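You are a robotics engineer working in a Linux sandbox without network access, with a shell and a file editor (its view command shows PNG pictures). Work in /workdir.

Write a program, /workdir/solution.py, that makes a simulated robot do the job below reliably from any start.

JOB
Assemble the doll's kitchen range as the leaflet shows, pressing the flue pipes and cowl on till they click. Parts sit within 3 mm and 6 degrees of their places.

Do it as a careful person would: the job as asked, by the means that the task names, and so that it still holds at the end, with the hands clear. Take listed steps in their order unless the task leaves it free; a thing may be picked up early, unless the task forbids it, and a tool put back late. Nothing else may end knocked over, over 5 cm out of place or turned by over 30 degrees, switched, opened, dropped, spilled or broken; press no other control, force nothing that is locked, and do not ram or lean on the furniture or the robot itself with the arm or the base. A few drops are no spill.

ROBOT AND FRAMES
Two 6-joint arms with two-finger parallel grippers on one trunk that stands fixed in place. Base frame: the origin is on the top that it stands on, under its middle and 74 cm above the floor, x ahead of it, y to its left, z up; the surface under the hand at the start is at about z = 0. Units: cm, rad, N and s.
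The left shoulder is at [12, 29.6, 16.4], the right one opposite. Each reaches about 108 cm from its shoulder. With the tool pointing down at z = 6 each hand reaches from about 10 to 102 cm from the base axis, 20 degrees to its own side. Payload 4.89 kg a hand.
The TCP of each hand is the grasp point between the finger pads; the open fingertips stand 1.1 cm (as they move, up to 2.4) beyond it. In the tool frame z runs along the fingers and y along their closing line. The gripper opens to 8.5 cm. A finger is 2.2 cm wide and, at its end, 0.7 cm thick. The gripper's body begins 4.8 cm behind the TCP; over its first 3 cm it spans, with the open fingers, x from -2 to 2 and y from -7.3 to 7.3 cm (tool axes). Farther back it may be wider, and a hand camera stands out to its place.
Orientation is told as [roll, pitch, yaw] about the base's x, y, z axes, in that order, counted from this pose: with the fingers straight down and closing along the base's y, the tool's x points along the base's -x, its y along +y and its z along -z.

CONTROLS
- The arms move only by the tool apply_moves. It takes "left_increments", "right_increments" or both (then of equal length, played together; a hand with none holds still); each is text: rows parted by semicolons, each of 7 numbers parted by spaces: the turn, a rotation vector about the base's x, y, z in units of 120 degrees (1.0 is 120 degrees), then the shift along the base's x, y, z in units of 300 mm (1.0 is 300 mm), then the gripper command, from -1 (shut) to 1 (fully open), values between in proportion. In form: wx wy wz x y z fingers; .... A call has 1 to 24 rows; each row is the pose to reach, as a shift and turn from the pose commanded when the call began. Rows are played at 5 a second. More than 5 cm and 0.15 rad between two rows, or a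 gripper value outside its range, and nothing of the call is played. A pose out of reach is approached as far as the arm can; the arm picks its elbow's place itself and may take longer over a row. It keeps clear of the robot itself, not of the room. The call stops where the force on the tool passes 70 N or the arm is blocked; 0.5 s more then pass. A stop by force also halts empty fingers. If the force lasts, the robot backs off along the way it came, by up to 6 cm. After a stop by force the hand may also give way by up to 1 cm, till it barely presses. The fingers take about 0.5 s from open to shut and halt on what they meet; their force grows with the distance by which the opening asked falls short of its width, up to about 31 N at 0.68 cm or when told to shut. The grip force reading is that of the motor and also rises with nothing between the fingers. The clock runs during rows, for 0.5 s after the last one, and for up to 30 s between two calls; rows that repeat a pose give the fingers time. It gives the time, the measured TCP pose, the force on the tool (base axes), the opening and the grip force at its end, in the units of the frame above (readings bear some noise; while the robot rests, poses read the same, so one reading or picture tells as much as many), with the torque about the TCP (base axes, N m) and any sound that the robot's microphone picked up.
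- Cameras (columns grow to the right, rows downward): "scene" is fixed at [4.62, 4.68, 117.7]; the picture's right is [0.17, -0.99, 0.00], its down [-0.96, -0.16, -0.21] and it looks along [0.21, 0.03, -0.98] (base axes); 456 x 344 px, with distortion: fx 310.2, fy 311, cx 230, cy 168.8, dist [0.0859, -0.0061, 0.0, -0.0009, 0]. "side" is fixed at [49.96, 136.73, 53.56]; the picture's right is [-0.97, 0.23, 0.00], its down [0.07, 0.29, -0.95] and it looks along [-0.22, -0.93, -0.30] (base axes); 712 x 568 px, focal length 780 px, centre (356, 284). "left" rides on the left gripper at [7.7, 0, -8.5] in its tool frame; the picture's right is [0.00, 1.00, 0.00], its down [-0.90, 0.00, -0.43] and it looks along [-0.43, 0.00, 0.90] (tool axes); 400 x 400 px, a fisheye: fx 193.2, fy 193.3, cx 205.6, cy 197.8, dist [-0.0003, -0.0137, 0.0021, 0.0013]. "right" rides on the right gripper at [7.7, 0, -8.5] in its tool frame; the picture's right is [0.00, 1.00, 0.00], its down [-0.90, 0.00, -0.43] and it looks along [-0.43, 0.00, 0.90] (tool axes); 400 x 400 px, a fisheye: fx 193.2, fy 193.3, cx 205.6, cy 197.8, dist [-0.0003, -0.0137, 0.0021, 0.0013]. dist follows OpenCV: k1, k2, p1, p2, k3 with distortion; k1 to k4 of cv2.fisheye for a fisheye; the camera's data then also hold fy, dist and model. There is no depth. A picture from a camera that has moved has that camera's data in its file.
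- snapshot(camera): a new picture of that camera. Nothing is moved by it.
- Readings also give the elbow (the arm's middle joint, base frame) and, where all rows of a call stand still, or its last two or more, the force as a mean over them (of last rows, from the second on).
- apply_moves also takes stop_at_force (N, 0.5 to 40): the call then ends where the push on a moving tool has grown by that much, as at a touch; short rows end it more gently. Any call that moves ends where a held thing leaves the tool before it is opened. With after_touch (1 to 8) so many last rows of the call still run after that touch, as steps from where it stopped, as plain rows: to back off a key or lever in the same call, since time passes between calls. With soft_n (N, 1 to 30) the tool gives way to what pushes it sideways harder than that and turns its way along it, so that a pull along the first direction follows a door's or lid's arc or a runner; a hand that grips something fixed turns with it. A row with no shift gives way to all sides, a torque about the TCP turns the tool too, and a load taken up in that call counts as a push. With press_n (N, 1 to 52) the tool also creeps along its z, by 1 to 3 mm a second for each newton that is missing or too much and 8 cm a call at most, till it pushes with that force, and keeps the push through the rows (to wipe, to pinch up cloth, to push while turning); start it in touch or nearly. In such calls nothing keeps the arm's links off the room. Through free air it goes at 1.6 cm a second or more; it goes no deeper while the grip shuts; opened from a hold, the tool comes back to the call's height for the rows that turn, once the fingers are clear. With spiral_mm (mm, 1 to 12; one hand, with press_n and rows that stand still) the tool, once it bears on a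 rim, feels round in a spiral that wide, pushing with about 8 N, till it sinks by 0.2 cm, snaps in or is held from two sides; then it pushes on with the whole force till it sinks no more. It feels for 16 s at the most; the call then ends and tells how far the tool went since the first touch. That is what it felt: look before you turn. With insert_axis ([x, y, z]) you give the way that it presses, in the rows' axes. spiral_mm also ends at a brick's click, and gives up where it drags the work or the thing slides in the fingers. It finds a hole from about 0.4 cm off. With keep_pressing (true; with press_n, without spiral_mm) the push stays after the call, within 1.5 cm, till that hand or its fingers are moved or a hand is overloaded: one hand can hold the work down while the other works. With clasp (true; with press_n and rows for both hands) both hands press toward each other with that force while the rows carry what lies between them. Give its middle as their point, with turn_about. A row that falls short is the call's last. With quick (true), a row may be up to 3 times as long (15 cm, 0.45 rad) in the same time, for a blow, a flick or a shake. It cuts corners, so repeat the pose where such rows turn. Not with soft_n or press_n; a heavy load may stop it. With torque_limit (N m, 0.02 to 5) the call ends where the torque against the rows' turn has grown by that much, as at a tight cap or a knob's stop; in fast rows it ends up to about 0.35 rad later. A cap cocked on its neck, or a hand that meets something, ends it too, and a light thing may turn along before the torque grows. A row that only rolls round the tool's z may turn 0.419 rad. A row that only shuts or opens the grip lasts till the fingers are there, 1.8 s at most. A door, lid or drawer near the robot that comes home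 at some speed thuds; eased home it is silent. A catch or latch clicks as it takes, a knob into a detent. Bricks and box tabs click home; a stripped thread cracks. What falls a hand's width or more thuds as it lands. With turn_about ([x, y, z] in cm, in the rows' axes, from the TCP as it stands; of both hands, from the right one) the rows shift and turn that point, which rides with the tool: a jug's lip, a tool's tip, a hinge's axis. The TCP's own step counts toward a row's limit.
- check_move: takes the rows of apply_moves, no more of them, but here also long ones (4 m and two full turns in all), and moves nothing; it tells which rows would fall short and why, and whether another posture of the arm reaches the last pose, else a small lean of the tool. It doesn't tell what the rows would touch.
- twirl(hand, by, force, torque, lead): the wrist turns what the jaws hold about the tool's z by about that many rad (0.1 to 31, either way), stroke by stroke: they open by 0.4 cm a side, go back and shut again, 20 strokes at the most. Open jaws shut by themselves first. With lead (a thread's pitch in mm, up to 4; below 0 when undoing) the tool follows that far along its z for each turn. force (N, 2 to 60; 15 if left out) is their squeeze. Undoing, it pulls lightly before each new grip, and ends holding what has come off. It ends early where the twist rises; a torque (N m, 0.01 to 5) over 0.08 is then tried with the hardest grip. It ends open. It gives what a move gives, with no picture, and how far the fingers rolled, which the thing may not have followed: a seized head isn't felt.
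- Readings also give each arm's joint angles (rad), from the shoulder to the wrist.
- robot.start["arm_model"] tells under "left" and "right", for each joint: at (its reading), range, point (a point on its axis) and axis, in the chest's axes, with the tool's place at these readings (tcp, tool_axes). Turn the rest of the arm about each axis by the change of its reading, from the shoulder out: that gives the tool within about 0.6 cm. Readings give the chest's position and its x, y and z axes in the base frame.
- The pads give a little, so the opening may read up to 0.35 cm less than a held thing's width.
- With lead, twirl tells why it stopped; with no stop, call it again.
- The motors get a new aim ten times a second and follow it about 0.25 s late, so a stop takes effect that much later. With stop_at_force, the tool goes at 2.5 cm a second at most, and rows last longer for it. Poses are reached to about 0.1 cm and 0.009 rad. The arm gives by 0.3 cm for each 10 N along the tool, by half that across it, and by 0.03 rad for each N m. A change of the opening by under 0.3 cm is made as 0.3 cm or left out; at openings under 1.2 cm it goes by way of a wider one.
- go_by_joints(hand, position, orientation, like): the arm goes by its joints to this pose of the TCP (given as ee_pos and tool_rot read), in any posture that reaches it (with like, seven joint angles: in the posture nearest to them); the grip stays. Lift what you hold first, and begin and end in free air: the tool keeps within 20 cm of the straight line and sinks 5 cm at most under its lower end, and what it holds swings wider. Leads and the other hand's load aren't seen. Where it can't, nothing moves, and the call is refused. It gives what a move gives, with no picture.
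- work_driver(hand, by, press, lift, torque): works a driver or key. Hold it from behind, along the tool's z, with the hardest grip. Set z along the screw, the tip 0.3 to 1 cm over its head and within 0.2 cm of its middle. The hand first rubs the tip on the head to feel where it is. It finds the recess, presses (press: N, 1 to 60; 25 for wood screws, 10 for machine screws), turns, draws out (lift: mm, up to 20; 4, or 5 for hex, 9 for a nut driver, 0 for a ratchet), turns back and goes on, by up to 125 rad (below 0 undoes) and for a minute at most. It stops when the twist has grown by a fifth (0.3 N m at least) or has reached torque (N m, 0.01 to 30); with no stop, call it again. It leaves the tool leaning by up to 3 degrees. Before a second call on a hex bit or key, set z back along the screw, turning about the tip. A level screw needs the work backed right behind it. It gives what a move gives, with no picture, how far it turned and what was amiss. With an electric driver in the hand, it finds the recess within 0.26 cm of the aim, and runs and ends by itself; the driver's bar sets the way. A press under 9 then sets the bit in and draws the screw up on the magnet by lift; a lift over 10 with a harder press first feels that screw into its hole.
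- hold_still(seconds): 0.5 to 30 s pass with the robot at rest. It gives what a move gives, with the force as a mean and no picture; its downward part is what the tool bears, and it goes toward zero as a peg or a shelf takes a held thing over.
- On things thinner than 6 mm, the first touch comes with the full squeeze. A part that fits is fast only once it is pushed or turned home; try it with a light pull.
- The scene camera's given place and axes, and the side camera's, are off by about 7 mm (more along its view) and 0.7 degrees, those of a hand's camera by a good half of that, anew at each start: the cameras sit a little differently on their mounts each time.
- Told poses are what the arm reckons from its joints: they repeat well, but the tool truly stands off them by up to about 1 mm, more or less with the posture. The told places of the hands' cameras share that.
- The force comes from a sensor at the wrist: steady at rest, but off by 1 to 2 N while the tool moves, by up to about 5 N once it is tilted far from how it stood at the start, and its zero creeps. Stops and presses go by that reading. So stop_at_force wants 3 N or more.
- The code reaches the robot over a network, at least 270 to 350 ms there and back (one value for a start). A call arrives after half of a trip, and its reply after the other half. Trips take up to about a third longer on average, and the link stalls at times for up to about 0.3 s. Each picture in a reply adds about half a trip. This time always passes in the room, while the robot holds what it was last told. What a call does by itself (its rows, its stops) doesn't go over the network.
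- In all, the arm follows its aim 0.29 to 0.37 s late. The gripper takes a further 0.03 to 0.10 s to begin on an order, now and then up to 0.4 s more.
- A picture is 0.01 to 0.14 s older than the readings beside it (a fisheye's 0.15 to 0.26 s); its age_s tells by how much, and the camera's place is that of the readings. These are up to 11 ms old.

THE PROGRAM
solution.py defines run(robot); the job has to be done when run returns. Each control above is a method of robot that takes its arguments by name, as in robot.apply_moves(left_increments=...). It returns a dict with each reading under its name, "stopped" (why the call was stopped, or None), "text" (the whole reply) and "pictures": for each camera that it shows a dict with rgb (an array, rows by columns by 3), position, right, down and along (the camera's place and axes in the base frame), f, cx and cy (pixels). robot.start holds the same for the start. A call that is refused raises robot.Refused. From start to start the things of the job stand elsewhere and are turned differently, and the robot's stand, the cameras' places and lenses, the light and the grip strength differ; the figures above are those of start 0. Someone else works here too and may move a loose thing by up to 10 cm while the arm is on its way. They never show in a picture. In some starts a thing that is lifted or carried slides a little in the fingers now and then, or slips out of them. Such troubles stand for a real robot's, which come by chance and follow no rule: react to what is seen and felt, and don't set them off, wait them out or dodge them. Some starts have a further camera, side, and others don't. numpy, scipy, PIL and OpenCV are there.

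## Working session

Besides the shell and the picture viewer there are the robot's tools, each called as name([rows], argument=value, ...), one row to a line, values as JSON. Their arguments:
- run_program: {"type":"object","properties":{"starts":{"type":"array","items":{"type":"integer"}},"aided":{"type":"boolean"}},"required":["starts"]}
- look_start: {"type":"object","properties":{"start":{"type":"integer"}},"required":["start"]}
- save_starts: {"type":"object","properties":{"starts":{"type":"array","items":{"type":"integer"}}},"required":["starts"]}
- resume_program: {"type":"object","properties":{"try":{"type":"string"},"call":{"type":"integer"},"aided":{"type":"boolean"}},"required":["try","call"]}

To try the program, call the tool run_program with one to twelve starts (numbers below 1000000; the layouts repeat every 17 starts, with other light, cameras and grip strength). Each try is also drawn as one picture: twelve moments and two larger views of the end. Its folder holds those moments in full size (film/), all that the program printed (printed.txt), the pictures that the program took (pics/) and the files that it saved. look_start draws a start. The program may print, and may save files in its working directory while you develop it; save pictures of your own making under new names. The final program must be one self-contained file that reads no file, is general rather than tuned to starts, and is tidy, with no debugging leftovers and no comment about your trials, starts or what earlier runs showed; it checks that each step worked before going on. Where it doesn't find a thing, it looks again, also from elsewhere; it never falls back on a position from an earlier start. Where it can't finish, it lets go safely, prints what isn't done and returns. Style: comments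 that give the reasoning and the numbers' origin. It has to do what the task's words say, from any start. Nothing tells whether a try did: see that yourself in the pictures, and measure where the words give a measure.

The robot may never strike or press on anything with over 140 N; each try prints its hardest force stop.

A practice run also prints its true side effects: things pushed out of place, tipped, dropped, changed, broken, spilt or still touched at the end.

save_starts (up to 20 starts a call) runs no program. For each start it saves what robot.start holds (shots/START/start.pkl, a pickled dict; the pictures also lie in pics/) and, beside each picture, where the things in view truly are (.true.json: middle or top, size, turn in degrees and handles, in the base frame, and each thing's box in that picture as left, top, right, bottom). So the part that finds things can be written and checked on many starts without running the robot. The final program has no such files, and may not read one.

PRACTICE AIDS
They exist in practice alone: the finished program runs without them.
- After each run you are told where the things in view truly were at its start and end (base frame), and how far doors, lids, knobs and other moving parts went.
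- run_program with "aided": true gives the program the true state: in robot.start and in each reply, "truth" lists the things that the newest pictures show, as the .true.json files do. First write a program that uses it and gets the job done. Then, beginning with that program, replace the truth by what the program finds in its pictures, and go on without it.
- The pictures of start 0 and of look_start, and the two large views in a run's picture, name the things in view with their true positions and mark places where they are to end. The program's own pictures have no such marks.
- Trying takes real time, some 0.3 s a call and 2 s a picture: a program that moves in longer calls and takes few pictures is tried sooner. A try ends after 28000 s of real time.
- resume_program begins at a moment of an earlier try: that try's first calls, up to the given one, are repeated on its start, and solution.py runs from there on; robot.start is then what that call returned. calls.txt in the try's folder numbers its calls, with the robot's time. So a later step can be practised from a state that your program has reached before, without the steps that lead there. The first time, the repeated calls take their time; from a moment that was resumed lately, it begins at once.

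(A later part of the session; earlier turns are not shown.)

View /tmp/a.png

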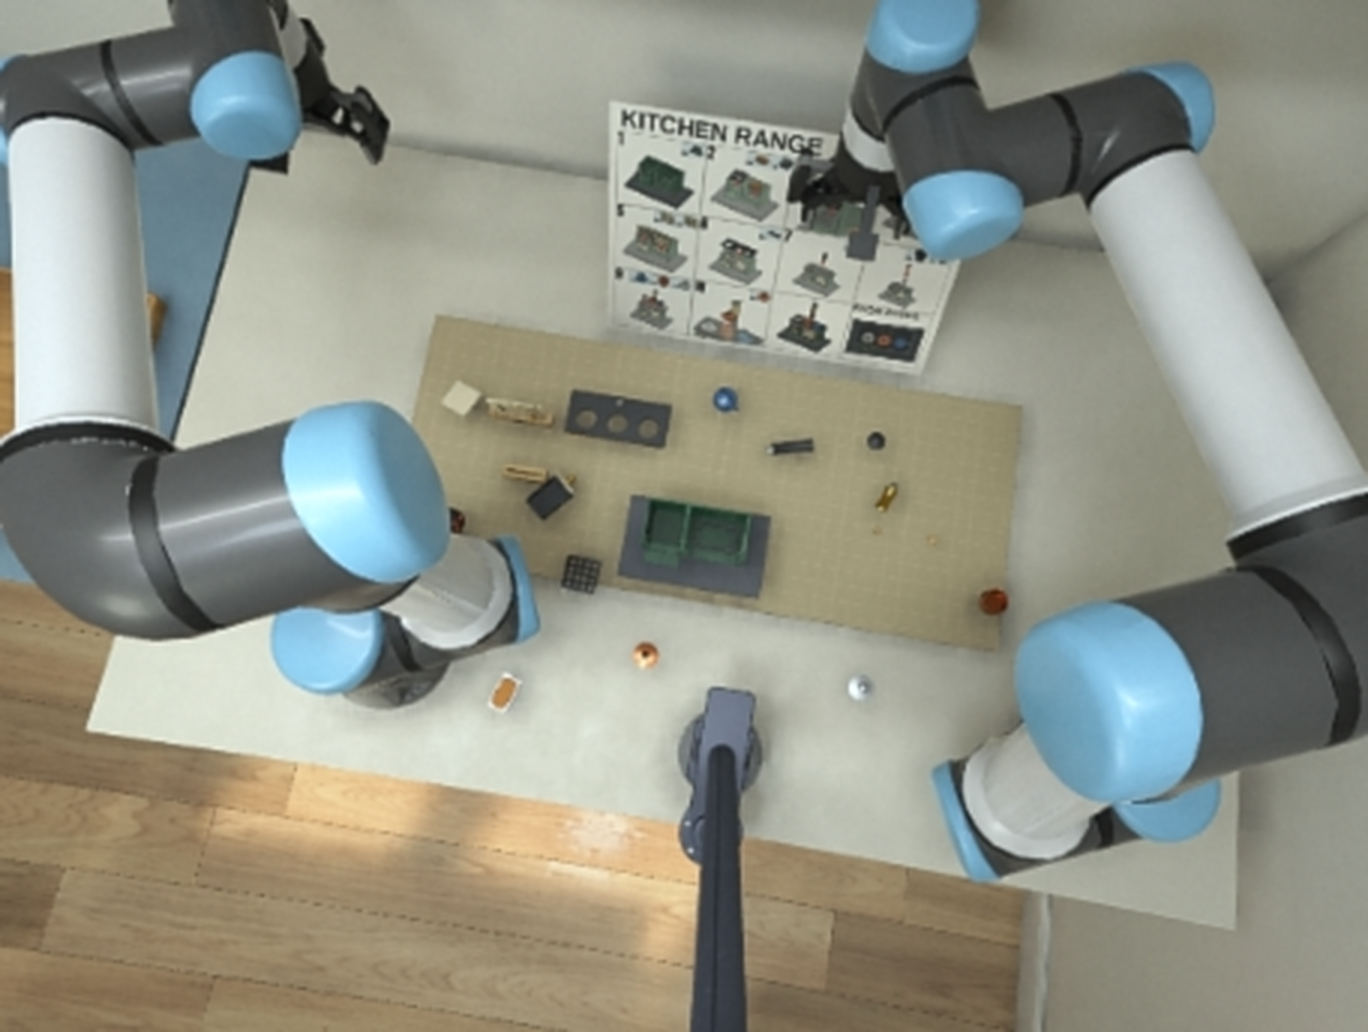

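View /tmp/b.png

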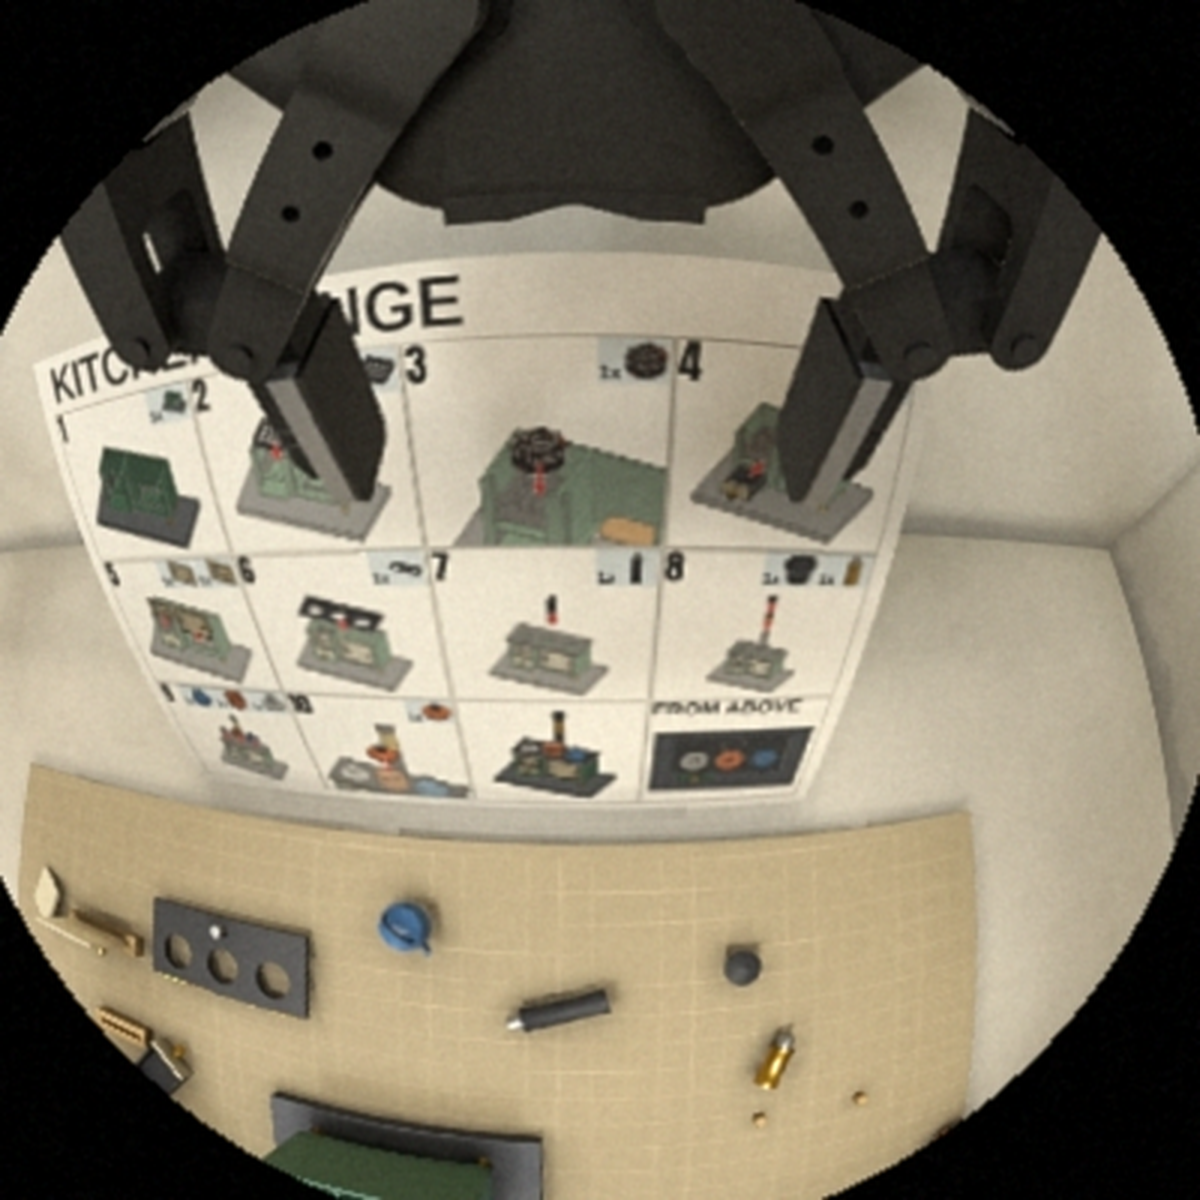

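View /tmp/c.png

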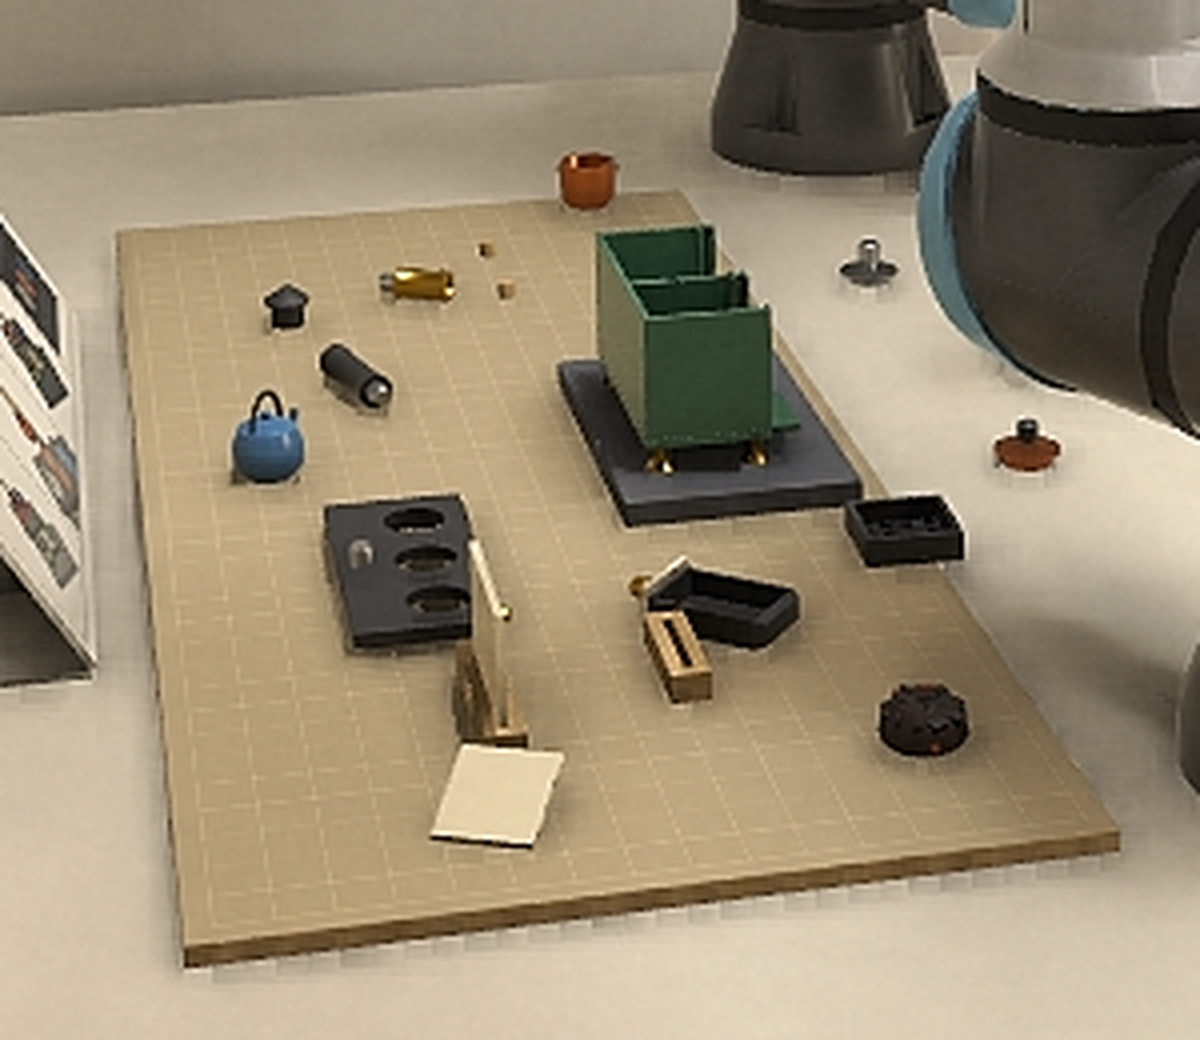

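```bash
cd /workdir; cat > /tmp/t.py <<'E'
import json,glob,collections
D=collections.defaultdict(dict)
for s in range(17):
    for f in glob.glob(f'shots/{s}/pics/*.true.json'):
        for t in json.load(open(f))['things']:
            D[t['name']][s]=t
for n,d in D.items():
    print(n)
    for s,t in sorted(d.items()):
        print('  ',s,t.get('centre'),t['size'],t['yaw'],t['tilt'],t['foot_top_z'],{k:v for k,v in t.items() if k not in('name','centre','size','yaw','tilt','foot_top_z','box')} or '')
E
python3 /tmp/t.py
```

```text
fire grate
   0 [18.4, 20.5, 1.6] [4.2, 4.2, 1.3] 178.0 0 [0.9, 2.2] 
   1 [17.6, 17.1, 1.6] [4.2, 4.2, 1.3] -61.0 0 [0.9, 2.2] 
   3 [12.0, 24.6, 0.7] [4.2, 4.2, 1.3] 39.0 0 [0.0, 1.3] 
   4 [12.8, 8.5, 0.7] [4.2, 4.2, 1.3] 136.0 0 [0.0, 1.3] 
   5 [9.6, 8.1, 0.7] [4.2, 4.2, 1.3] -73.0 0 [0.0, 1.3] 
   6 [22.6, 41.5, 1.6] [4.2, 4.2, 1.3] -24.0 0 [0.9, 2.2] 
   7 [16.0, 31.5, 1.2] [4.2, 4.2, 1.3] -32.0 12 [0.0, 2.5] 
   8 [16.2, 20.1, 1.3] [4.2, 4.2, 1.3] 128.0 13 [0.0, 2.6] 
   9 [20.1, 37.2, 1.3] [4.2, 4.2, 1.3] 139.0 13 [0.0, 2.6] 
   10 [11.0, 11.6, 0.7] [4.2, 4.2, 1.3] 104.0 0 [0.0, 1.3] 
   11 [25.6, 20.4, 1.6] [4.2, 4.2, 1.3] -90.0 0 [0.9, 2.2] 
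   12 [19.9, 33.8, 1.6] [4.2, 4.2, 1.3] -123.0 0 [0.9, 2.2] 
   13 [10.7, 24.3, 0.7] [4.2, 4.2, 1.3] -169.0 0 [0.0, 1.3] 
   14 [11.9, 22.5, 0.7] [4.2, 4.2, 1.3] 89.0 0 [0.0, 1.3] 
   15 [16.7, 25.0, 1.4] [4.2, 4.2, 1.3] 123.0 15 [0.0, 2.8] 
   16 [8.3, 6.0, 0.7] [4.2, 4.2, 1.3] 51.0 0 [0.0, 1.3] 
glowing coal heap
   0 [22.4, 37.9, 1.8] [3.2, 3.2, 1.7] -165.0 0 [0.9, 2.6] 
   1 [18.5, 31.2, 1.8] [3.2, 3.2, 1.7] -117.0 0 [0.9, 2.6] 
   3 [21.7, 47.9, 0.9] [3.2, 3.2, 1.7] -129.0 0 [0.0, 1.7] 
   4 [7.3, 24.0, 0.9] [3.2, 3.2, 1.7] -34.0 0 [0.0, 1.7] 
   5 [27.3, 29.9, 1.8] [3.2, 3.2, 1.7] 82.0 0 [0.9, 2.6] 
   6 [24.8, 34.4, 1.8] [3.2, 3.2, 1.7] -156.0 0 [0.9, 2.6] 
   7 [24.1, 9.9, 1.8] [3.2, 3.2, 1.7] 85.0 0 [0.9, 2.6] 
   8 [18.1, 25.9, 1.8] [3.2, 3.2, 1.7] 179.0 0 [0.9, 2.6] 
   9 [16.3, 11.1, 1.3] [3.2, 3.2, 1.7] 99.0 23 [-0.2, 2.8] 
   10 [6.2, 24.6, 0.9] [3.2, 3.2, 1.7] 39.0 0 [0.0, 1.7] 
   11 [16.7, 32.4, 1.4] [3.2, 3.2, 1.7] -36.0 31 [-0.4, 3.3] 
   12 [25.4, 23.3, 1.8] [3.2, 3.2, 1.7] 151.0 0 [0.9, 2.6] 
   13 [10.6, 2.2, 0.9] [3.2, 3.2, 1.7] -153.0 0 [0.0, 1.7] 
   14 [10.6, 0.5, 0.9] [3.2, 3.2, 1.7] 33.0 0 [0.0, 1.7] 
   15 [14.0, 10.2, 0.9] [3.2, 3.2, 1.7] -153.0 0 [0.0, 1.7] 
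   16 [5.0, 23.8, 0.9] [3.2, 3.2, 1.7] -21.0 0 [0.0, 1.7] 
loaf tin
   0 [2.7, 26.9, 1.1] [4.1, 2.3, 2.1] 163.0 0 [0.0, 2.1] 
   1 [24.5, 19.7, 2.0] [4.1, 2.3, 2.1] -163.0 0 [0.9, 3.0] 
   2 [25.6, 43.1, 2.0] [4.1, 2.3, 2.1] 144.0 0 [0.9, 3.0] 
   3 [9.4, 16.9, 1.1] [4.1, 2.3, 2.1] 34.0 0 [0.0, 2.1] 
   4 [18.8, 43.9, 2.0] [4.1, 2.3, 2.1] 61.0 0 [0.9, 3.0] 
   5 [20.6, 31.9, 2.0] [4.1, 2.3, 2.1] -25.0 0 [0.9, 3.0] 
   6 [1.9, 29.9, 1.1] [4.1, 2.3, 2.1] -71.0 0 [0.0, 2.1] 
   7 [14.5, 11.7, 1.2] [4.1, 2.3, 2.1] -68.0 90 [0.0, 2.3] 
   8 [27.2, 22.6, 2.0] [4.1, 2.3, 2.1] -55.0 0 [0.9, 3.0] 
   9 [8.8, -0.1, 1.1] [4.1, 2.3, 2.1] -140.0 0 [0.0, 2.1] 
   10 [20.1, 36.3, 2.0] [4.1, 2.3, 2.1] -166.0 0 [0.9, 3.0] 
   11 [15.3, 21.6, 1.5] [4.1, 2.3, 2.1] 33.0 13 [0.0, 3.0] 
   12 [19.1, 24.9, 2.0] [4.1, 2.3, 2.1] -4.0 0 [0.9, 3.0] 
   13 [24.8, 30.0, 2.0] [4.1, 2.3, 2.1] -136.0 0 [0.9, 3.0] 
   14 [27.4, 44.2, 2.0] [4.1, 2.3, 2.1] -169.0 0 [0.9, 3.0] 
   15 [26.6, 26.8, 2.0] [4.1, 2.3, 2.1] 150.0 0 [0.9, 3.0] 
   16 [10.1, 27.3, 1.1] [4.1, 2.3, 2.1] -89.0 0 [0.0, 2.1] 
ash pan
   0 [28.0, 25.9, 1.8] [3.4, 6.8, 1.8] 50.0 0 [0.9, 2.7] 
   1 [37.0, 0.8, 1.8] [3.4, 6.8, 1.8] -28.0 0 [0.9, 2.7] 
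   2 [33.4, -7.0, 1.8] [3.4, 6.8, 1.8] 134.0 0 [0.9, 2.7] 
   3 [37.8, -5.3, 1.8] [3.4, 6.8, 1.8] 45.0 0 [0.9, 2.7] 
   4 [37.2, -5.2, 1.8] [3.4, 6.8, 1.8] -101.0 0 [0.9, 2.7] 
   5 [39.3, -5.2, 1.8] [3.4, 6.8, 1.8] -55.0 0 [0.9, 2.7] 
   6 [33.0, 6.7, 1.8] [3.4, 6.8, 1.8] 173.0 0 [0.9, 2.7] 
   7 [36.4, 4.2, 1.8] [3.4, 6.8, 1.8] 112.0 0 [0.9, 2.7] 
   8 [28.5, 4.1, 1.8] [3.4, 6.8, 1.8] 115.0 0 [0.9, 2.7] 
   9 [34.0, 13.6, 1.8] [3.4, 6.8, 1.8] -52.0 0 [0.9, 2.7] 
   10 [38.8, 23.7, 1.8] [3.4, 6.8, 1.8] 90.0 0 [0.9, 2.7] 
   11 [39.2, 0.2, 1.8] [3.4, 6.8, 1.8] -55.0 0 [0.9, 2.7] 
   12 [30.1, 12.0, 1.8] [3.4, 6.8, 1.8] -90.0 0 [0.9, 2.7] 
   13 [41.0, 19.7, 1.8] [3.4, 6.8, 1.8] -85.0 0 [0.9, 2.7] 
   14 [38.9, -1.8, 1.8] [3.4, 6.8, 1.8] 112.0 0 [0.9, 2.7] 
   15 [46.6, 3.7, 1.8] [3.4, 6.8, 1.8] -175.0 0 [0.9, 2.7] 
   16 [30.1, 22.0, 1.8] [3.4, 6.8, 1.8] -90.0 0 [0.9, 2.7] 
fire door panel
   0 [38.3, 39.8, 1.3] [4.3, 1.3, 3.8] -114.0 90 [0.0, 2.6] 
   1 [44.5, 23.3, 1.3] [4.3, 1.3, 3.8] 32.0 90 [0.0, 2.6] 
   2 [41.3, 35.0, 1.3] [4.3, 1.3, 3.8] -123.0 90 [0.0, 2.6] 
   3 [41.3, 32.9, 1.3] [4.3, 1.3, 3.8] -165.0 90 [0.0, 2.6] 
   4 [42.0, 36.7, 1.3] [4.3, 1.3, 3.8] -18.0 90 [0.0, 2.6] 
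   5 [31.2, 26.3, 1.3] [4.3, 1.3, 3.8] -158.0 90 [0.0, 2.6] 
   6 [44.4, 31.8, 1.3] [4.3, 1.3, 3.8] -80.0 90 [0.0, 2.6] 
   7 [36.0, 30.0, 1.3] [4.3, 1.3, 3.8] 50.0 90 [0.0, 2.6] 
   8 [32.6, 15.7, 1.3] [4.3, 1.3, 3.8] 121.0 90 [0.0, 2.6] 
   9 [27.0, 26.5, 1.3] [4.3, 1.3, 3.8] -108.0 90 [0.0, 2.6] 
   10 [46.2, 31.8, 1.3] [4.3, 1.3, 3.8] 67.0 90 [0.0, 2.6] 
   11 [44.8, 38.3, 1.3] [4.3, 1.3, 3.8] 87.0 90 [0.0, 2.6] 
   12 [41.7, 24.5, 1.3] [4.3, 1.3, 3.8] -115.0 90 [0.0, 2.6] 
   13 [47.8, 25.8, 1.3] [4.3, 1.3, 3.8] 31.0 90 [0.0, 2.6] 
   14 [45.9, 12.7, 1.3] [4.3, 1.3, 3.8] -83.0 90 [0.0, 2.6] 
   15 [43.5, 21.9, 1.3] [4.3, 1.3, 3.8] -89.0 90 [0.0, 2.6] 
   16 [38.1, 38.3, 1.3] [4.3, 1.3, 3.8] -23.0 90 [0.0, 2.6] 
oven door panel
   0 [37.0, 32.0, 3.7] [6.9, 1.3, 5.6] -90.0 0 [0.9, 6.5] 
   1 [37.0, 27.0, 3.7] [6.9, 1.3, 5.6] -90.0 0 [0.9, 6.5] 
   2 [37.0, 32.0, 3.7] [6.9, 1.3, 5.6] -90.0 0 [0.9, 6.5] 
   3 [37.0, 32.0, 3.7] [6.9, 1.3, 5.6] -90.0 0 [0.9, 6.5] 
   4 [37.0, 32.0, 3.7] [6.9, 1.3, 5.6] -90.0 0 [0.9, 6.5] 
   5 [37.0, 22.0, 3.7] [6.9, 1.3, 5.6] -90.0 0 [0.9, 6.5] 
   6 [37.0, 32.0, 3.7] [6.9, 1.3, 5.6] -90.0 0 [0.9, 6.5] 
   7 [37.0, 22.0, 3.7] [6.9, 1.3, 5.6] -90.0 0 [0.9, 6.5] 
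   8 [37.0, 12.0, 3.7] [6.9, 1.3, 5.6] -90.0 0 [0.9, 6.5] 
   9 [37.0, 22.0, 3.7] [6.9, 1.3, 5.6] -90.0 0 [0.9, 6.5] 
   10 [37.0, 32.0, 3.7] [6.9, 1.3, 5.6] -90.0 0 [0.9, 6.5] 
   11 [37.0, 32.0, 3.7] [6.9, 1.3, 5.6] -90.0 0 [0.9, 6.5] 
   12 [37.0, 22.0, 3.7] [6.9, 1.3, 5.6] -90.0 0 [0.9, 6.5] 
   13 [37.0, 27.0, 3.7] [6.9, 1.3, 5.6] -90.0 0 [0.9, 6.5] 
   14 [37.0, 32.0, 3.7] [6.9, 1.3, 5.6] -90.0 0 [0.9, 6.5] 
   15 [37.0, 22.0, 3.7] [6.9, 1.3, 5.6] -90.0 0 [0.9, 6.5] 
   16 [37.0, 32.0, 3.7] [6.9, 1.3, 5.6] -90.0 0 [0.9, 6.5] 
hob plate
   0 [39.1, 19.5, 1.9] [13.2, 5.8, 2.0] -90.0 0 [0.9, 2.9] 
   1 [39.1, 14.5, 1.9] [13.2, 5.8, 2.0] -90.0 0 [0.9, 2.9] 
   2 [39.2, 5.5, 1.9] [13.2, 5.8, 2.0] -98.0 0 [0.9, 2.9] 
   3 [38.9, 13.8, 1.9] [13.2, 5.8, 2.0] -15.0 0 [0.9, 2.9] 
   4 [45.6, 10.4, 1.9] [13.2, 5.8, 2.0] 92.0 0 [0.9, 2.9] 
   5 [43.6, 12.8, 1.9] [13.2, 5.8, 2.0] 97.0 0 [0.9, 2.9] 
   6 [44.0, 17.5, 1.9] [13.2, 5.8, 2.0] -99.0 0 [0.9, 2.9] 
   7 [41.2, -6.7, 1.9] [13.2, 5.8, 2.0] 31.0 0 [0.9, 2.9] 
   8 [40.2, -6.7, 1.9] [13.2, 5.8, 2.0] 93.0 0 [0.9, 2.9] 
   9 [40.8, 1.6, 1.9] [13.2, 5.8, 2.0] 4.0 0 [0.9, 2.9] 
   10 [41.4, 1.1, 1.9] [13.2, 5.8, 2.0] -64.0 0 [0.9, 2.9] 
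   11 [38.0, 14.6, 1.9] [13.2, 5.8, 2.0] -60.0 0 [0.9, 2.9] 
   12 [39.1, 9.5, 1.9] [13.2, 5.8, 2.0] -90.0 0 [0.9, 2.9] 
   13 [38.4, -4.1, 1.9] [13.2, 5.8, 2.0] -154.0 0 [0.9, 2.9] 
   14 [39.1, 19.5, 1.9] [13.2, 5.8, 2.0] -90.0 0 [0.9, 2.9] 
   15 [35.9, -7.5, 1.9] [13.2, 5.8, 2.0] -88.0 0 [0.9, 2.9] 
   16 [39.1, 19.5, 1.9] [13.2, 5.8, 2.0] -90.0 0 [0.9, 2.9] 
hotplate cover
   0 [10.4, -16.1, 1.1] [3.1, 3.1, 2.2] 139.0 0 [0.0, 2.2] 
   1 [8.9, 8.5, 1.1] [3.1, 3.1, 2.2] 109.0 0 [0.0, 2.2] 
   2 [11.0, -3.6, 1.1] [3.1, 3.1, 2.2] -121.0 0 [0.0, 2.2] 
   3 [18.5, -23.6, 2.0] [3.1, 3.1, 2.2] 37.0 0 [0.9, 3.1] 
   4 [21.6, -33.2, 1.5] [3.1, 3.1, 2.2] -21.0 30 [-0.5, 3.4] 
   5 [11.2, -13.5, 1.1] [3.1, 3.1, 2.2] -179.0 0 [0.0, 2.2] 
   6 [3.1, -14.3, 1.1] [3.1, 3.1, 2.2] -128.0 0 [0.0, 2.2] 
   7 [8.4, 0.6, 1.1] [3.1, 3.1, 2.2] 120.0 0 [0.0, 2.2] 
   8 [7.0, -13.2, 1.1] [3.1, 3.1, 2.2] 131.0 0 [0.0, 2.2] 
   9 [21.8, -23.5, 2.0] [3.1, 3.1, 2.2] -70.0 0 [0.9, 3.1] 
   10 [23.0, -11.6, 2.0] [3.1, 3.1, 2.2] 8.0 0 [0.9, 3.1] 
   11 [20.5, -33.2, 1.5] [3.1, 3.1, 2.2] -10.0 30 [-0.4, 3.3] 
   12 [13.9, -7.1, 1.1] [3.1, 3.1, 2.2] 97.0 0 [0.0, 2.2] 
   13 [26.2, -25.3, 2.0] [3.1, 3.1, 2.2] 84.0 0 [0.9, 3.1] 
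   14 [23.5, -25.5, 2.0] [3.1, 3.1, 2.2] -51.0 0 [0.9, 3.1] 
   15 [10.0, -0.4, 1.1] [3.1, 3.1, 2.2] -120.0 0 [0.0, 2.2] 
   16 [19.8, -33.0, 1.5] [3.1, 3.1, 2.2] 147.0 34 [-0.6, 3.6] 
stew pot
   0 [23.2, -30.3, 2.2] [3.1, 3.1, 2.6] 165.0 0 [0.9, 3.5] 
   1 [24.2, -24.1, 2.2] [3.1, 3.1, 2.6] -55.0 0 [0.9, 3.5] 
   2 [4.4, -26.6, 1.3] [3.1, 3.1, 2.6] 98.0 0 [0.0, 2.6] 
   3 [19.5, -33.1, 1.7] [3.1, 3.1, 2.6] -56.0 44 [-0.7, 4.1] 
   4 [22.5, -6.1, 2.2] [3.1, 3.1, 2.6] 8.0 0 [0.9, 3.5] 
   5 [24.2, -27.2, 2.2] [3.1, 3.1, 2.6] 149.0 0 [0.9, 3.5] 
   6 [18.3, -16.5, 2.2] [3.1, 3.1, 2.6] -34.0 0 [0.9, 3.5] 
   7 [24.6, -15.6, 2.2] [3.1, 3.1, 2.6] -24.0 0 [0.9, 3.5] 
   8 [20.0, -31.9, 2.2] [3.1, 3.1, 2.6] -46.0 0 [0.9, 3.5] 
   9 [13.5, -18.3, 1.3] [3.1, 3.1, 2.6] 127.0 0 [0.0, 2.6] 
   10 [21.3, -30.1, 2.2] [3.1, 3.1, 2.6] -105.0 0 [0.9, 3.5] 
   11 [26.1, -28.3, 2.2] [3.1, 3.1, 2.6] 125.0 0 [0.9, 3.5] 
   12 [12.7, -16.3, 1.3] [3.1, 3.1, 2.6] -41.0 0 [0.0, 2.6] 
   13 [17.7, -21.1, 2.2] [3.1, 3.1, 2.6] 122.0 0 [0.9, 3.5] 
   14 [17.9, -13.3, 2.2] [3.1, 3.1, 2.6] -59.0 0 [0.9, 3.5] 
   15 [10.2, -7.3, 1.3] [3.1, 3.1, 2.6] -87.0 0 [0.0, 2.6] 
   16 [16.1, -21.7, 1.6] [3.1, 3.1, 2.6] -61.0 27 [-0.5, 3.8] 
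stew pot lid
   0 [9.9, 10.8, 1.0] [3.1, 3.1, 2.0] -76.0 0 [0.0, 2.1] 
   1 [16.1, -30.9, 1.2] [3.1, 3.1, 2.0] 63.0 7 [-0.1, 2.4] 
   2 [25.6, -6.1, 1.9] [3.1, 3.1, 2.0] 165.0 0 [0.9, 3.0] 
   3 [25.8, -16.5, 1.9] [3.1, 3.1, 2.0] 34.0 0 [0.9, 3.0] 
   4 [4.7, -21.1, 1.0] [3.1, 3.1, 2.0] -165.0 0 [0.0, 2.1] 
   5 [5.4, -9.7, 1.0] [3.1, 3.1, 2.0] 0.0 0 [0.0, 2.1] 
   6 [16.6, -6.1, 1.5] [3.1, 3.1, 2.0] -85.0 35 [-0.3, 3.3] 
   7 [19.2, -32.1, 1.9] [3.1, 3.1, 2.0] 47.0 0 [0.9, 3.0] 
   8 [13.0, -19.3, 1.0] [3.1, 3.1, 2.0] -15.0 0 [0.0, 2.1] 
   9 [14.6, -28.4, 1.0] [3.1, 3.1, 2.0] 106.0 0 [0.0, 2.1] 
   10 [12.4, -5.5, 1.0] [3.1, 3.1, 2.0] 55.0 0 [0.0, 2.1] 
   11 [24.1, -17.9, 1.9] [3.1, 3.1, 2.0] -75.0 0 [0.9, 3.0] 
   12 [21.2, -27.1, 1.9] [3.1, 3.1, 2.0] -25.0 0 [0.9, 3.0] 
   13 [20.0, -30.9, 1.9] [3.1, 3.1, 2.0] -136.0 0 [0.9, 3.0] 
   14 [16.6, -25.7, 1.5] [3.1, 3.1, 2.0] -82.0 40 [-0.4, 3.5] 
   15 [19.6, -40.5, 1.9] [3.1, 3.1, 2.0] -12.0 0 [0.9, 3.0] 
   16 [26.3, -28.9, 1.9] [3.1, 3.1, 2.0] 26.0 0 [0.9, 3.0] 
tiny kettle
   0 [43.6, 5.9, 3.0] [4.0, 3.2, 4.2] -128.0 0 [0.9, 5.1] 
   1 [27.6, -18.5, 3.0] [4.0, 3.2, 4.2] 19.0 0 [0.9, 5.1] 
   2 [46.4, -14.3, 3.0] [4.0, 3.2, 4.2] 171.0 0 [0.9, 5.1] 
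   3 [44.8, 3.7, 3.0] [4.0, 3.2, 4.2] -111.0 0 [0.9, 5.1] 
   4 [47.0, -6.9, 3.0] [4.0, 3.2, 4.2] 84.0 0 [0.9, 5.1] 
   5 [32.8, -13.7, 3.0] [4.0, 3.2, 4.2] 94.0 0 [0.9, 5.1] 
   6 [45.7, -12.9, 3.0] [4.0, 3.2, 4.2] -29.0 0 [0.9, 5.1] 
   7 [36.6, -16.4, 3.0] [4.0, 3.2, 4.2] -101.0 0 [0.9, 5.1] 
   8 [29.6, -32.7, 3.0] [4.0, 3.2, 4.2] 8.0 0 [0.9, 5.1] 
   9 [40.1, -21.2, 3.0] [4.0, 3.2, 4.2] -149.0 0 [0.9, 5.1] 
   10 [43.1, -14.9, 3.0] [4.0, 3.2, 4.2] 7.0 0 [0.9, 5.1] 
   11 [45.4, -8.0, 3.0] [4.0, 3.2, 4.2] 18.0 0 [0.9, 5.1] 
   12 [36.9, -2.7, 3.0] [4.0, 3.2, 4.2] 87.0 0 [0.9, 5.1] 
   13 [45.5, 13.2, 3.0] [4.0, 3.2, 4.2] -42.0 0 [0.9, 5.1] 
   14 [27.1, -8.4, 3.0] [4.0, 3.2, 4.2] -113.0 0 [0.9, 5.1] 
   15 [41.6, -25.4, 3.0] [4.0, 3.2, 4.2] -104.0 0 [0.9, 5.1] 
   16 [43.4, -2.0, 3.0] [4.0, 3.2, 4.2] 41.0 0 [0.9, 5.1] 
long flue pipe
   0 [38.9, -2.9, 1.7] [1.7, 1.7, 6.1] -162.0 89 [0.6, 2.8] 
   1 [44.0, -8.9, 1.7] [1.7, 1.7, 6.1] -144.0 89 [0.6, 2.8] 
   2 [45.8, -3.9, 1.7] [1.7, 1.7, 6.1] -123.0 89 [0.6, 2.8] 
   3 [43.7, -14.6, 1.7] [1.7, 1.7, 6.1] 84.0 89 [0.6, 2.8] 
   4 [39.1, 6.9, 1.7] [1.7, 1.7, 6.1] 160.0 89 [0.6, 2.8] 
   5 [41.4, -23.5, 1.7] [1.7, 1.7, 6.1] 130.0 89 [0.6, 2.8] 
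   6 [27.8, -8.3, 1.7] [1.7, 1.7, 6.1] -162.0 89 [0.6, 2.8] 
   7 [33.1, -24.1, 1.7] [1.7, 1.7, 6.1] 134.0 90 [0.6, 2.9] 
   8 [38.0, -26.8, 1.7] [1.7, 1.7, 6.1] 132.0 90 [0.7, 2.7] 
   9 [46.7, -10.8, 1.7] [1.7, 1.7, 6.1] 90.0 89 [0.6, 2.8] 
   10 [45.8, -10.1, 1.7] [1.7, 1.7, 6.1] -139.0 90 [0.7, 2.7] 
   11 [32.9, -5.1, 1.7] [1.7, 1.7, 6.1] 169.0 89 [0.6, 2.8] 
   12 [31.8, -10.0, 1.7] [1.7, 1.7, 6.1] 149.0 89 [0.6, 2.8] 
   13 [33.8, -16.6, 1.7] [1.7, 1.7, 6.1] -147.0 90 [0.7, 2.7] 
   14 [26.8, -14.5, 1.7] [1.7, 1.7, 6.1] 103.0 89 [0.6, 2.8] 
   15 [32.7, 4.4, 1.7] [1.7, 1.7, 6.1] 109.0 89 [0.6, 2.8] 
   16 [26.9, -6.7, 1.7] [1.7, 1.7, 6.1] -107.0 89 [0.6, 2.8] 
brass flue pipe
   0 [34.7, -16.2, 1.7] [1.7, 1.7, 3.7] -116.0 88 [0.6, 2.9] 
   1 [33.4, -22.6, 1.7] [1.7, 1.7, 3.7] 138.0 88 [0.6, 2.9] 
   2 [36.5, -23.5, 1.7] [1.7, 1.7, 3.7] 126.0 88 [0.6, 2.9] 
   3 [39.2, -21.1, 1.7] [1.7, 1.7, 3.7] 153.0 88 [0.6, 2.9] 
   4 [39.3, -20.8, 1.7] [1.7, 1.7, 3.7] -116.0 88 [0.6, 2.9] 
   5 [42.0, -27.1, 1.7] [1.7, 1.7, 3.7] -167.0 88 [0.6, 2.9] 
   6 [35.7, -20.6, 1.7] [1.7, 1.7, 3.7] -124.0 88 [0.6, 2.9] 
   7 [36.6, -36.2, 1.7] [1.7, 1.7, 3.7] 161.0 88 [0.6, 2.9] 
   8 [38.2, -47.5, 1.7] [1.7, 1.7, 3.7] 114.0 88 [0.6, 2.9] 
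   9 [28.7, -28.6, 1.7] [1.7, 1.7, 3.7] -140.0 88 [0.6, 2.9] 
   10 [36.6, -19.7, 1.7] [1.7, 1.7, 3.7] 139.0 88 [0.6, 2.9] 
   11 [33.8, -28.0, 1.7] [1.7, 1.7, 3.7] 116.0 88 [0.6, 2.9] 
   12 [27.4, -29.1, 1.7] [1.7, 1.7, 3.7] 100.0 88 [0.6, 2.9] 
   13 [37.7, -20.5, 1.7] [1.7, 1.7, 3.7] 157.0 88 [0.6, 2.9] 
   14 [29.2, -27.9, 1.7] [1.7, 1.7, 3.7] 108.0 88 [0.6, 2.9] 
   15 [30.6, -39.5, 1.7] [1.7, 1.7, 3.7] 125.0 88 [0.6, 2.9] 
   16 [41.5, -18.1, 1.7] [1.7, 1.7, 3.7] 130.0 88 [0.6, 2.9] 
flue cowl
   0 [41.4, -13.8, 2.0] [2.3, 2.3, 2.1] -12.0 0 [0.9, 3.0] 
   1 [43.5, -2.9, 2.0] [2.3, 2.3, 2.1] 80.0 0 [0.9, 3.0] 
   2 [39.2, -13.6, 2.0] [2.3, 2.3, 2.1] -95.0 0 [0.9, 3.0] 
   3 [45.6, -2.1, 2.0] [2.3, 2.3, 2.1] 99.0 0 [0.9, 3.0] 
   4 [28.7, -14.3, 2.0] [2.3, 2.3, 2.1] 175.0 0 [0.9, 3.0] 
   5 [46.1, -7.7, 2.0] [2.3, 2.3, 2.1] 135.0 0 [0.9, 3.0] 
   6 [43.5, -4.8, 2.0] [2.3, 2.3, 2.1] -13.0 0 [0.9, 3.0] 
   7 [43.2, -15.9, 2.0] [2.3, 2.3, 2.1] -173.0 0 [0.9, 3.0] 
   8 [46.4, -17.5, 2.0] [2.3, 2.3, 2.1] 113.0 0 [0.9, 3.0] 
   9 [46.9, -6.8, 2.0] [2.3, 2.3, 2.1] -23.0 0 [0.9, 3.0] 
   10 [32.9, 13.3, 2.0] [2.3, 2.3, 2.1] -7.0 0 [0.9, 3.0] 
   11 [28.1, -10.4, 2.0] [2.3, 2.3, 2.1] -11.0 0 [0.9, 3.0] 
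   12 [39.9, -14.4, 2.0] [2.3, 2.3, 2.1] 138.0 0 [0.9, 3.0] 
   13 [26.2, -16.9, 2.0] [2.3, 2.3, 2.1] 29.0 0 [0.9, 3.0] 
   14 [39.6, 6.9, 2.0] [2.3, 2.3, 2.1] -28.0 0 [0.9, 3.0] 
   15 [43.6, -12.7, 2.0] [2.3, 2.3, 2.1] 43.0 0 [0.9, 3.0] 
   16 [39.5, 5.7, 2.0] [2.3, 2.3, 2.1] 70.0 0 [0.9, 3.0] 
range leaflet
   0 [61.4, 2.4, 13.3] [42.0, 19.3, 26.5] -90.0 0 [0.0, 26.5] 
   1 [61.5, 6.0, 13.3] [42.0, 19.3, 26.5] -90.0 0 [0.0, 26.5] 
   2 [60.5, 9.8, 13.3] [42.0, 19.3, 26.5] -92.0 0 [0.0, 26.5] 
   3 [61.0, 8.4, 13.3] [42.0, 19.3, 26.5] -92.0 0 [0.0, 26.5] 
   4 [60.7, 6.9, 13.3] [42.0, 19.3, 26.5] -91.0 0 [0.0, 26.5] 
   5 [60.2, 1.8, 13.3] [42.0, 19.3, 26.5] -89.0 0 [0.0, 26.5] 
   6 [60.4, 5.9, 13.3] [42.0, 19.3, 26.5] -90.0 0 [0.0, 26.5] 
   7 [60.2, -3.0, 13.3] [42.0, 19.3, 26.5] -90.0 0 [0.0, 26.5] 
   8 [60.4, -16.8, 13.3] [42.0, 19.3, 26.5] -92.0 0 [0.0, 26.5] 
   9 [60.4, -4.3, 13.3] [42.0, 19.3, 26.5] -91.0 0 [0.0, 26.5] 
   10 [60.9, 4.9, 13.3] [42.0, 19.3, 26.5] -90.0 0 [0.0, 26.5] 
   11 [61.1, -3.2, 13.3] [42.0, 19.3, 26.5] -92.0 0 [0.0, 26.5] 
   12 [61.4, -4.3, 13.3] [42.0, 19.3, 26.5] -90.0 0 [0.0, 26.5] 
   13 [60.6, 0.9, 13.3] [42.0, 19.3, 26.5] -88.0 0 [0.0, 26.5] 
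   14 [59.8, 7.0, 13.3] [42.0, 19.3, 26.5] -90.0 0 [0.0, 26.5] 
   15 [59.9, 2.4, 13.3] [42.0, 19.3, 26.5] -90.0 0 [0.0, 26.5] 
   16 [60.7, 4.9, 13.3] [42.0, 19.3, 26.5] -88.0 0 [0.0, 26.5] 
beige project board
   0 [33.5, 7.0, 1.1] [78.0, 32.0, 2.1] -90.0 0 [0.0, 2.1] 
   1 [33.5, 2.0, 1.1] [78.0, 32.0, 2.1] -90.0 0 [0.0, 2.1] 
   2 [33.5, 7.0, 1.1] [78.0, 32.0, 2.1] -90.0 0 [0.0, 2.1] 
   4 [33.5, 7.0, 1.1] [78.0, 32.0, 2.1] -90.0 0 [0.0, 2.1] 
   5 [33.5, -3.0, 1.1] [78.0, 32.0, 2.1] -90.0 0 [0.0, 2.1] 
   6 [33.5, 7.0, 1.1] [78.0, 32.0, 2.1] -90.0 0 [0.0, 2.1] 
   7 [33.5, -3.0, 1.1] [78.0, 32.0, 2.1] -90.0 0 [0.0, 2.1] 
   8 [33.5, -13.0, 1.1] [78.0, 32.0, 2.1] -90.0 0 [0.0, 2.1] 
   10 [33.5, 7.0, 1.1] [78.0, 32.0, 2.1] -90.0 0 [0.0, 2.1] 
   11 [33.5, 7.0, 1.1] [78.0, 32.0, 2.1] -90.0 0 [0.0, 2.1] 
   12 [33.5, -3.0, 1.1] [78.0, 32.0, 2.1] -90.0 0 [0.0, 2.1] 
   13 [33.5, 2.0, 1.1] [78.0, 32.0, 2.1] -90.0 0 [0.0, 2.1] 
   14 [33.5, 7.0, 1.1] [78.0, 32.0, 2.1] -90.0 0 [0.0, 2.1] 
   15 [33.5, -3.0, 1.1] [78.0, 32.0, 2.1] -90.0 0 [0.0, 2.1] 
   16 [33.5, 7.0, 1.1] [78.0, 32.0, 2.1] -90.0 0 [0.0, 2.1] 
range body
   2 [24.3, 7.0, 5.1] [18.0, 10.5, 8.4] -90.0 0 [0.9, 9.3] 
```

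```bash
cd /workdir; python3 -c "
from PIL import Image
for k in range(2):
    W=Image.new('RGB',(456*3,344*3))
    for i in range(9):
        s=k*9+i
        if s>16: break
        W.paste(Image.open(f'shots/{s}/pics/000_scene.png'),((i%3)*456,(i//3)*344))
    W.save(f'/tmp/m{k}.png')
"
```

```text
(no output)
```

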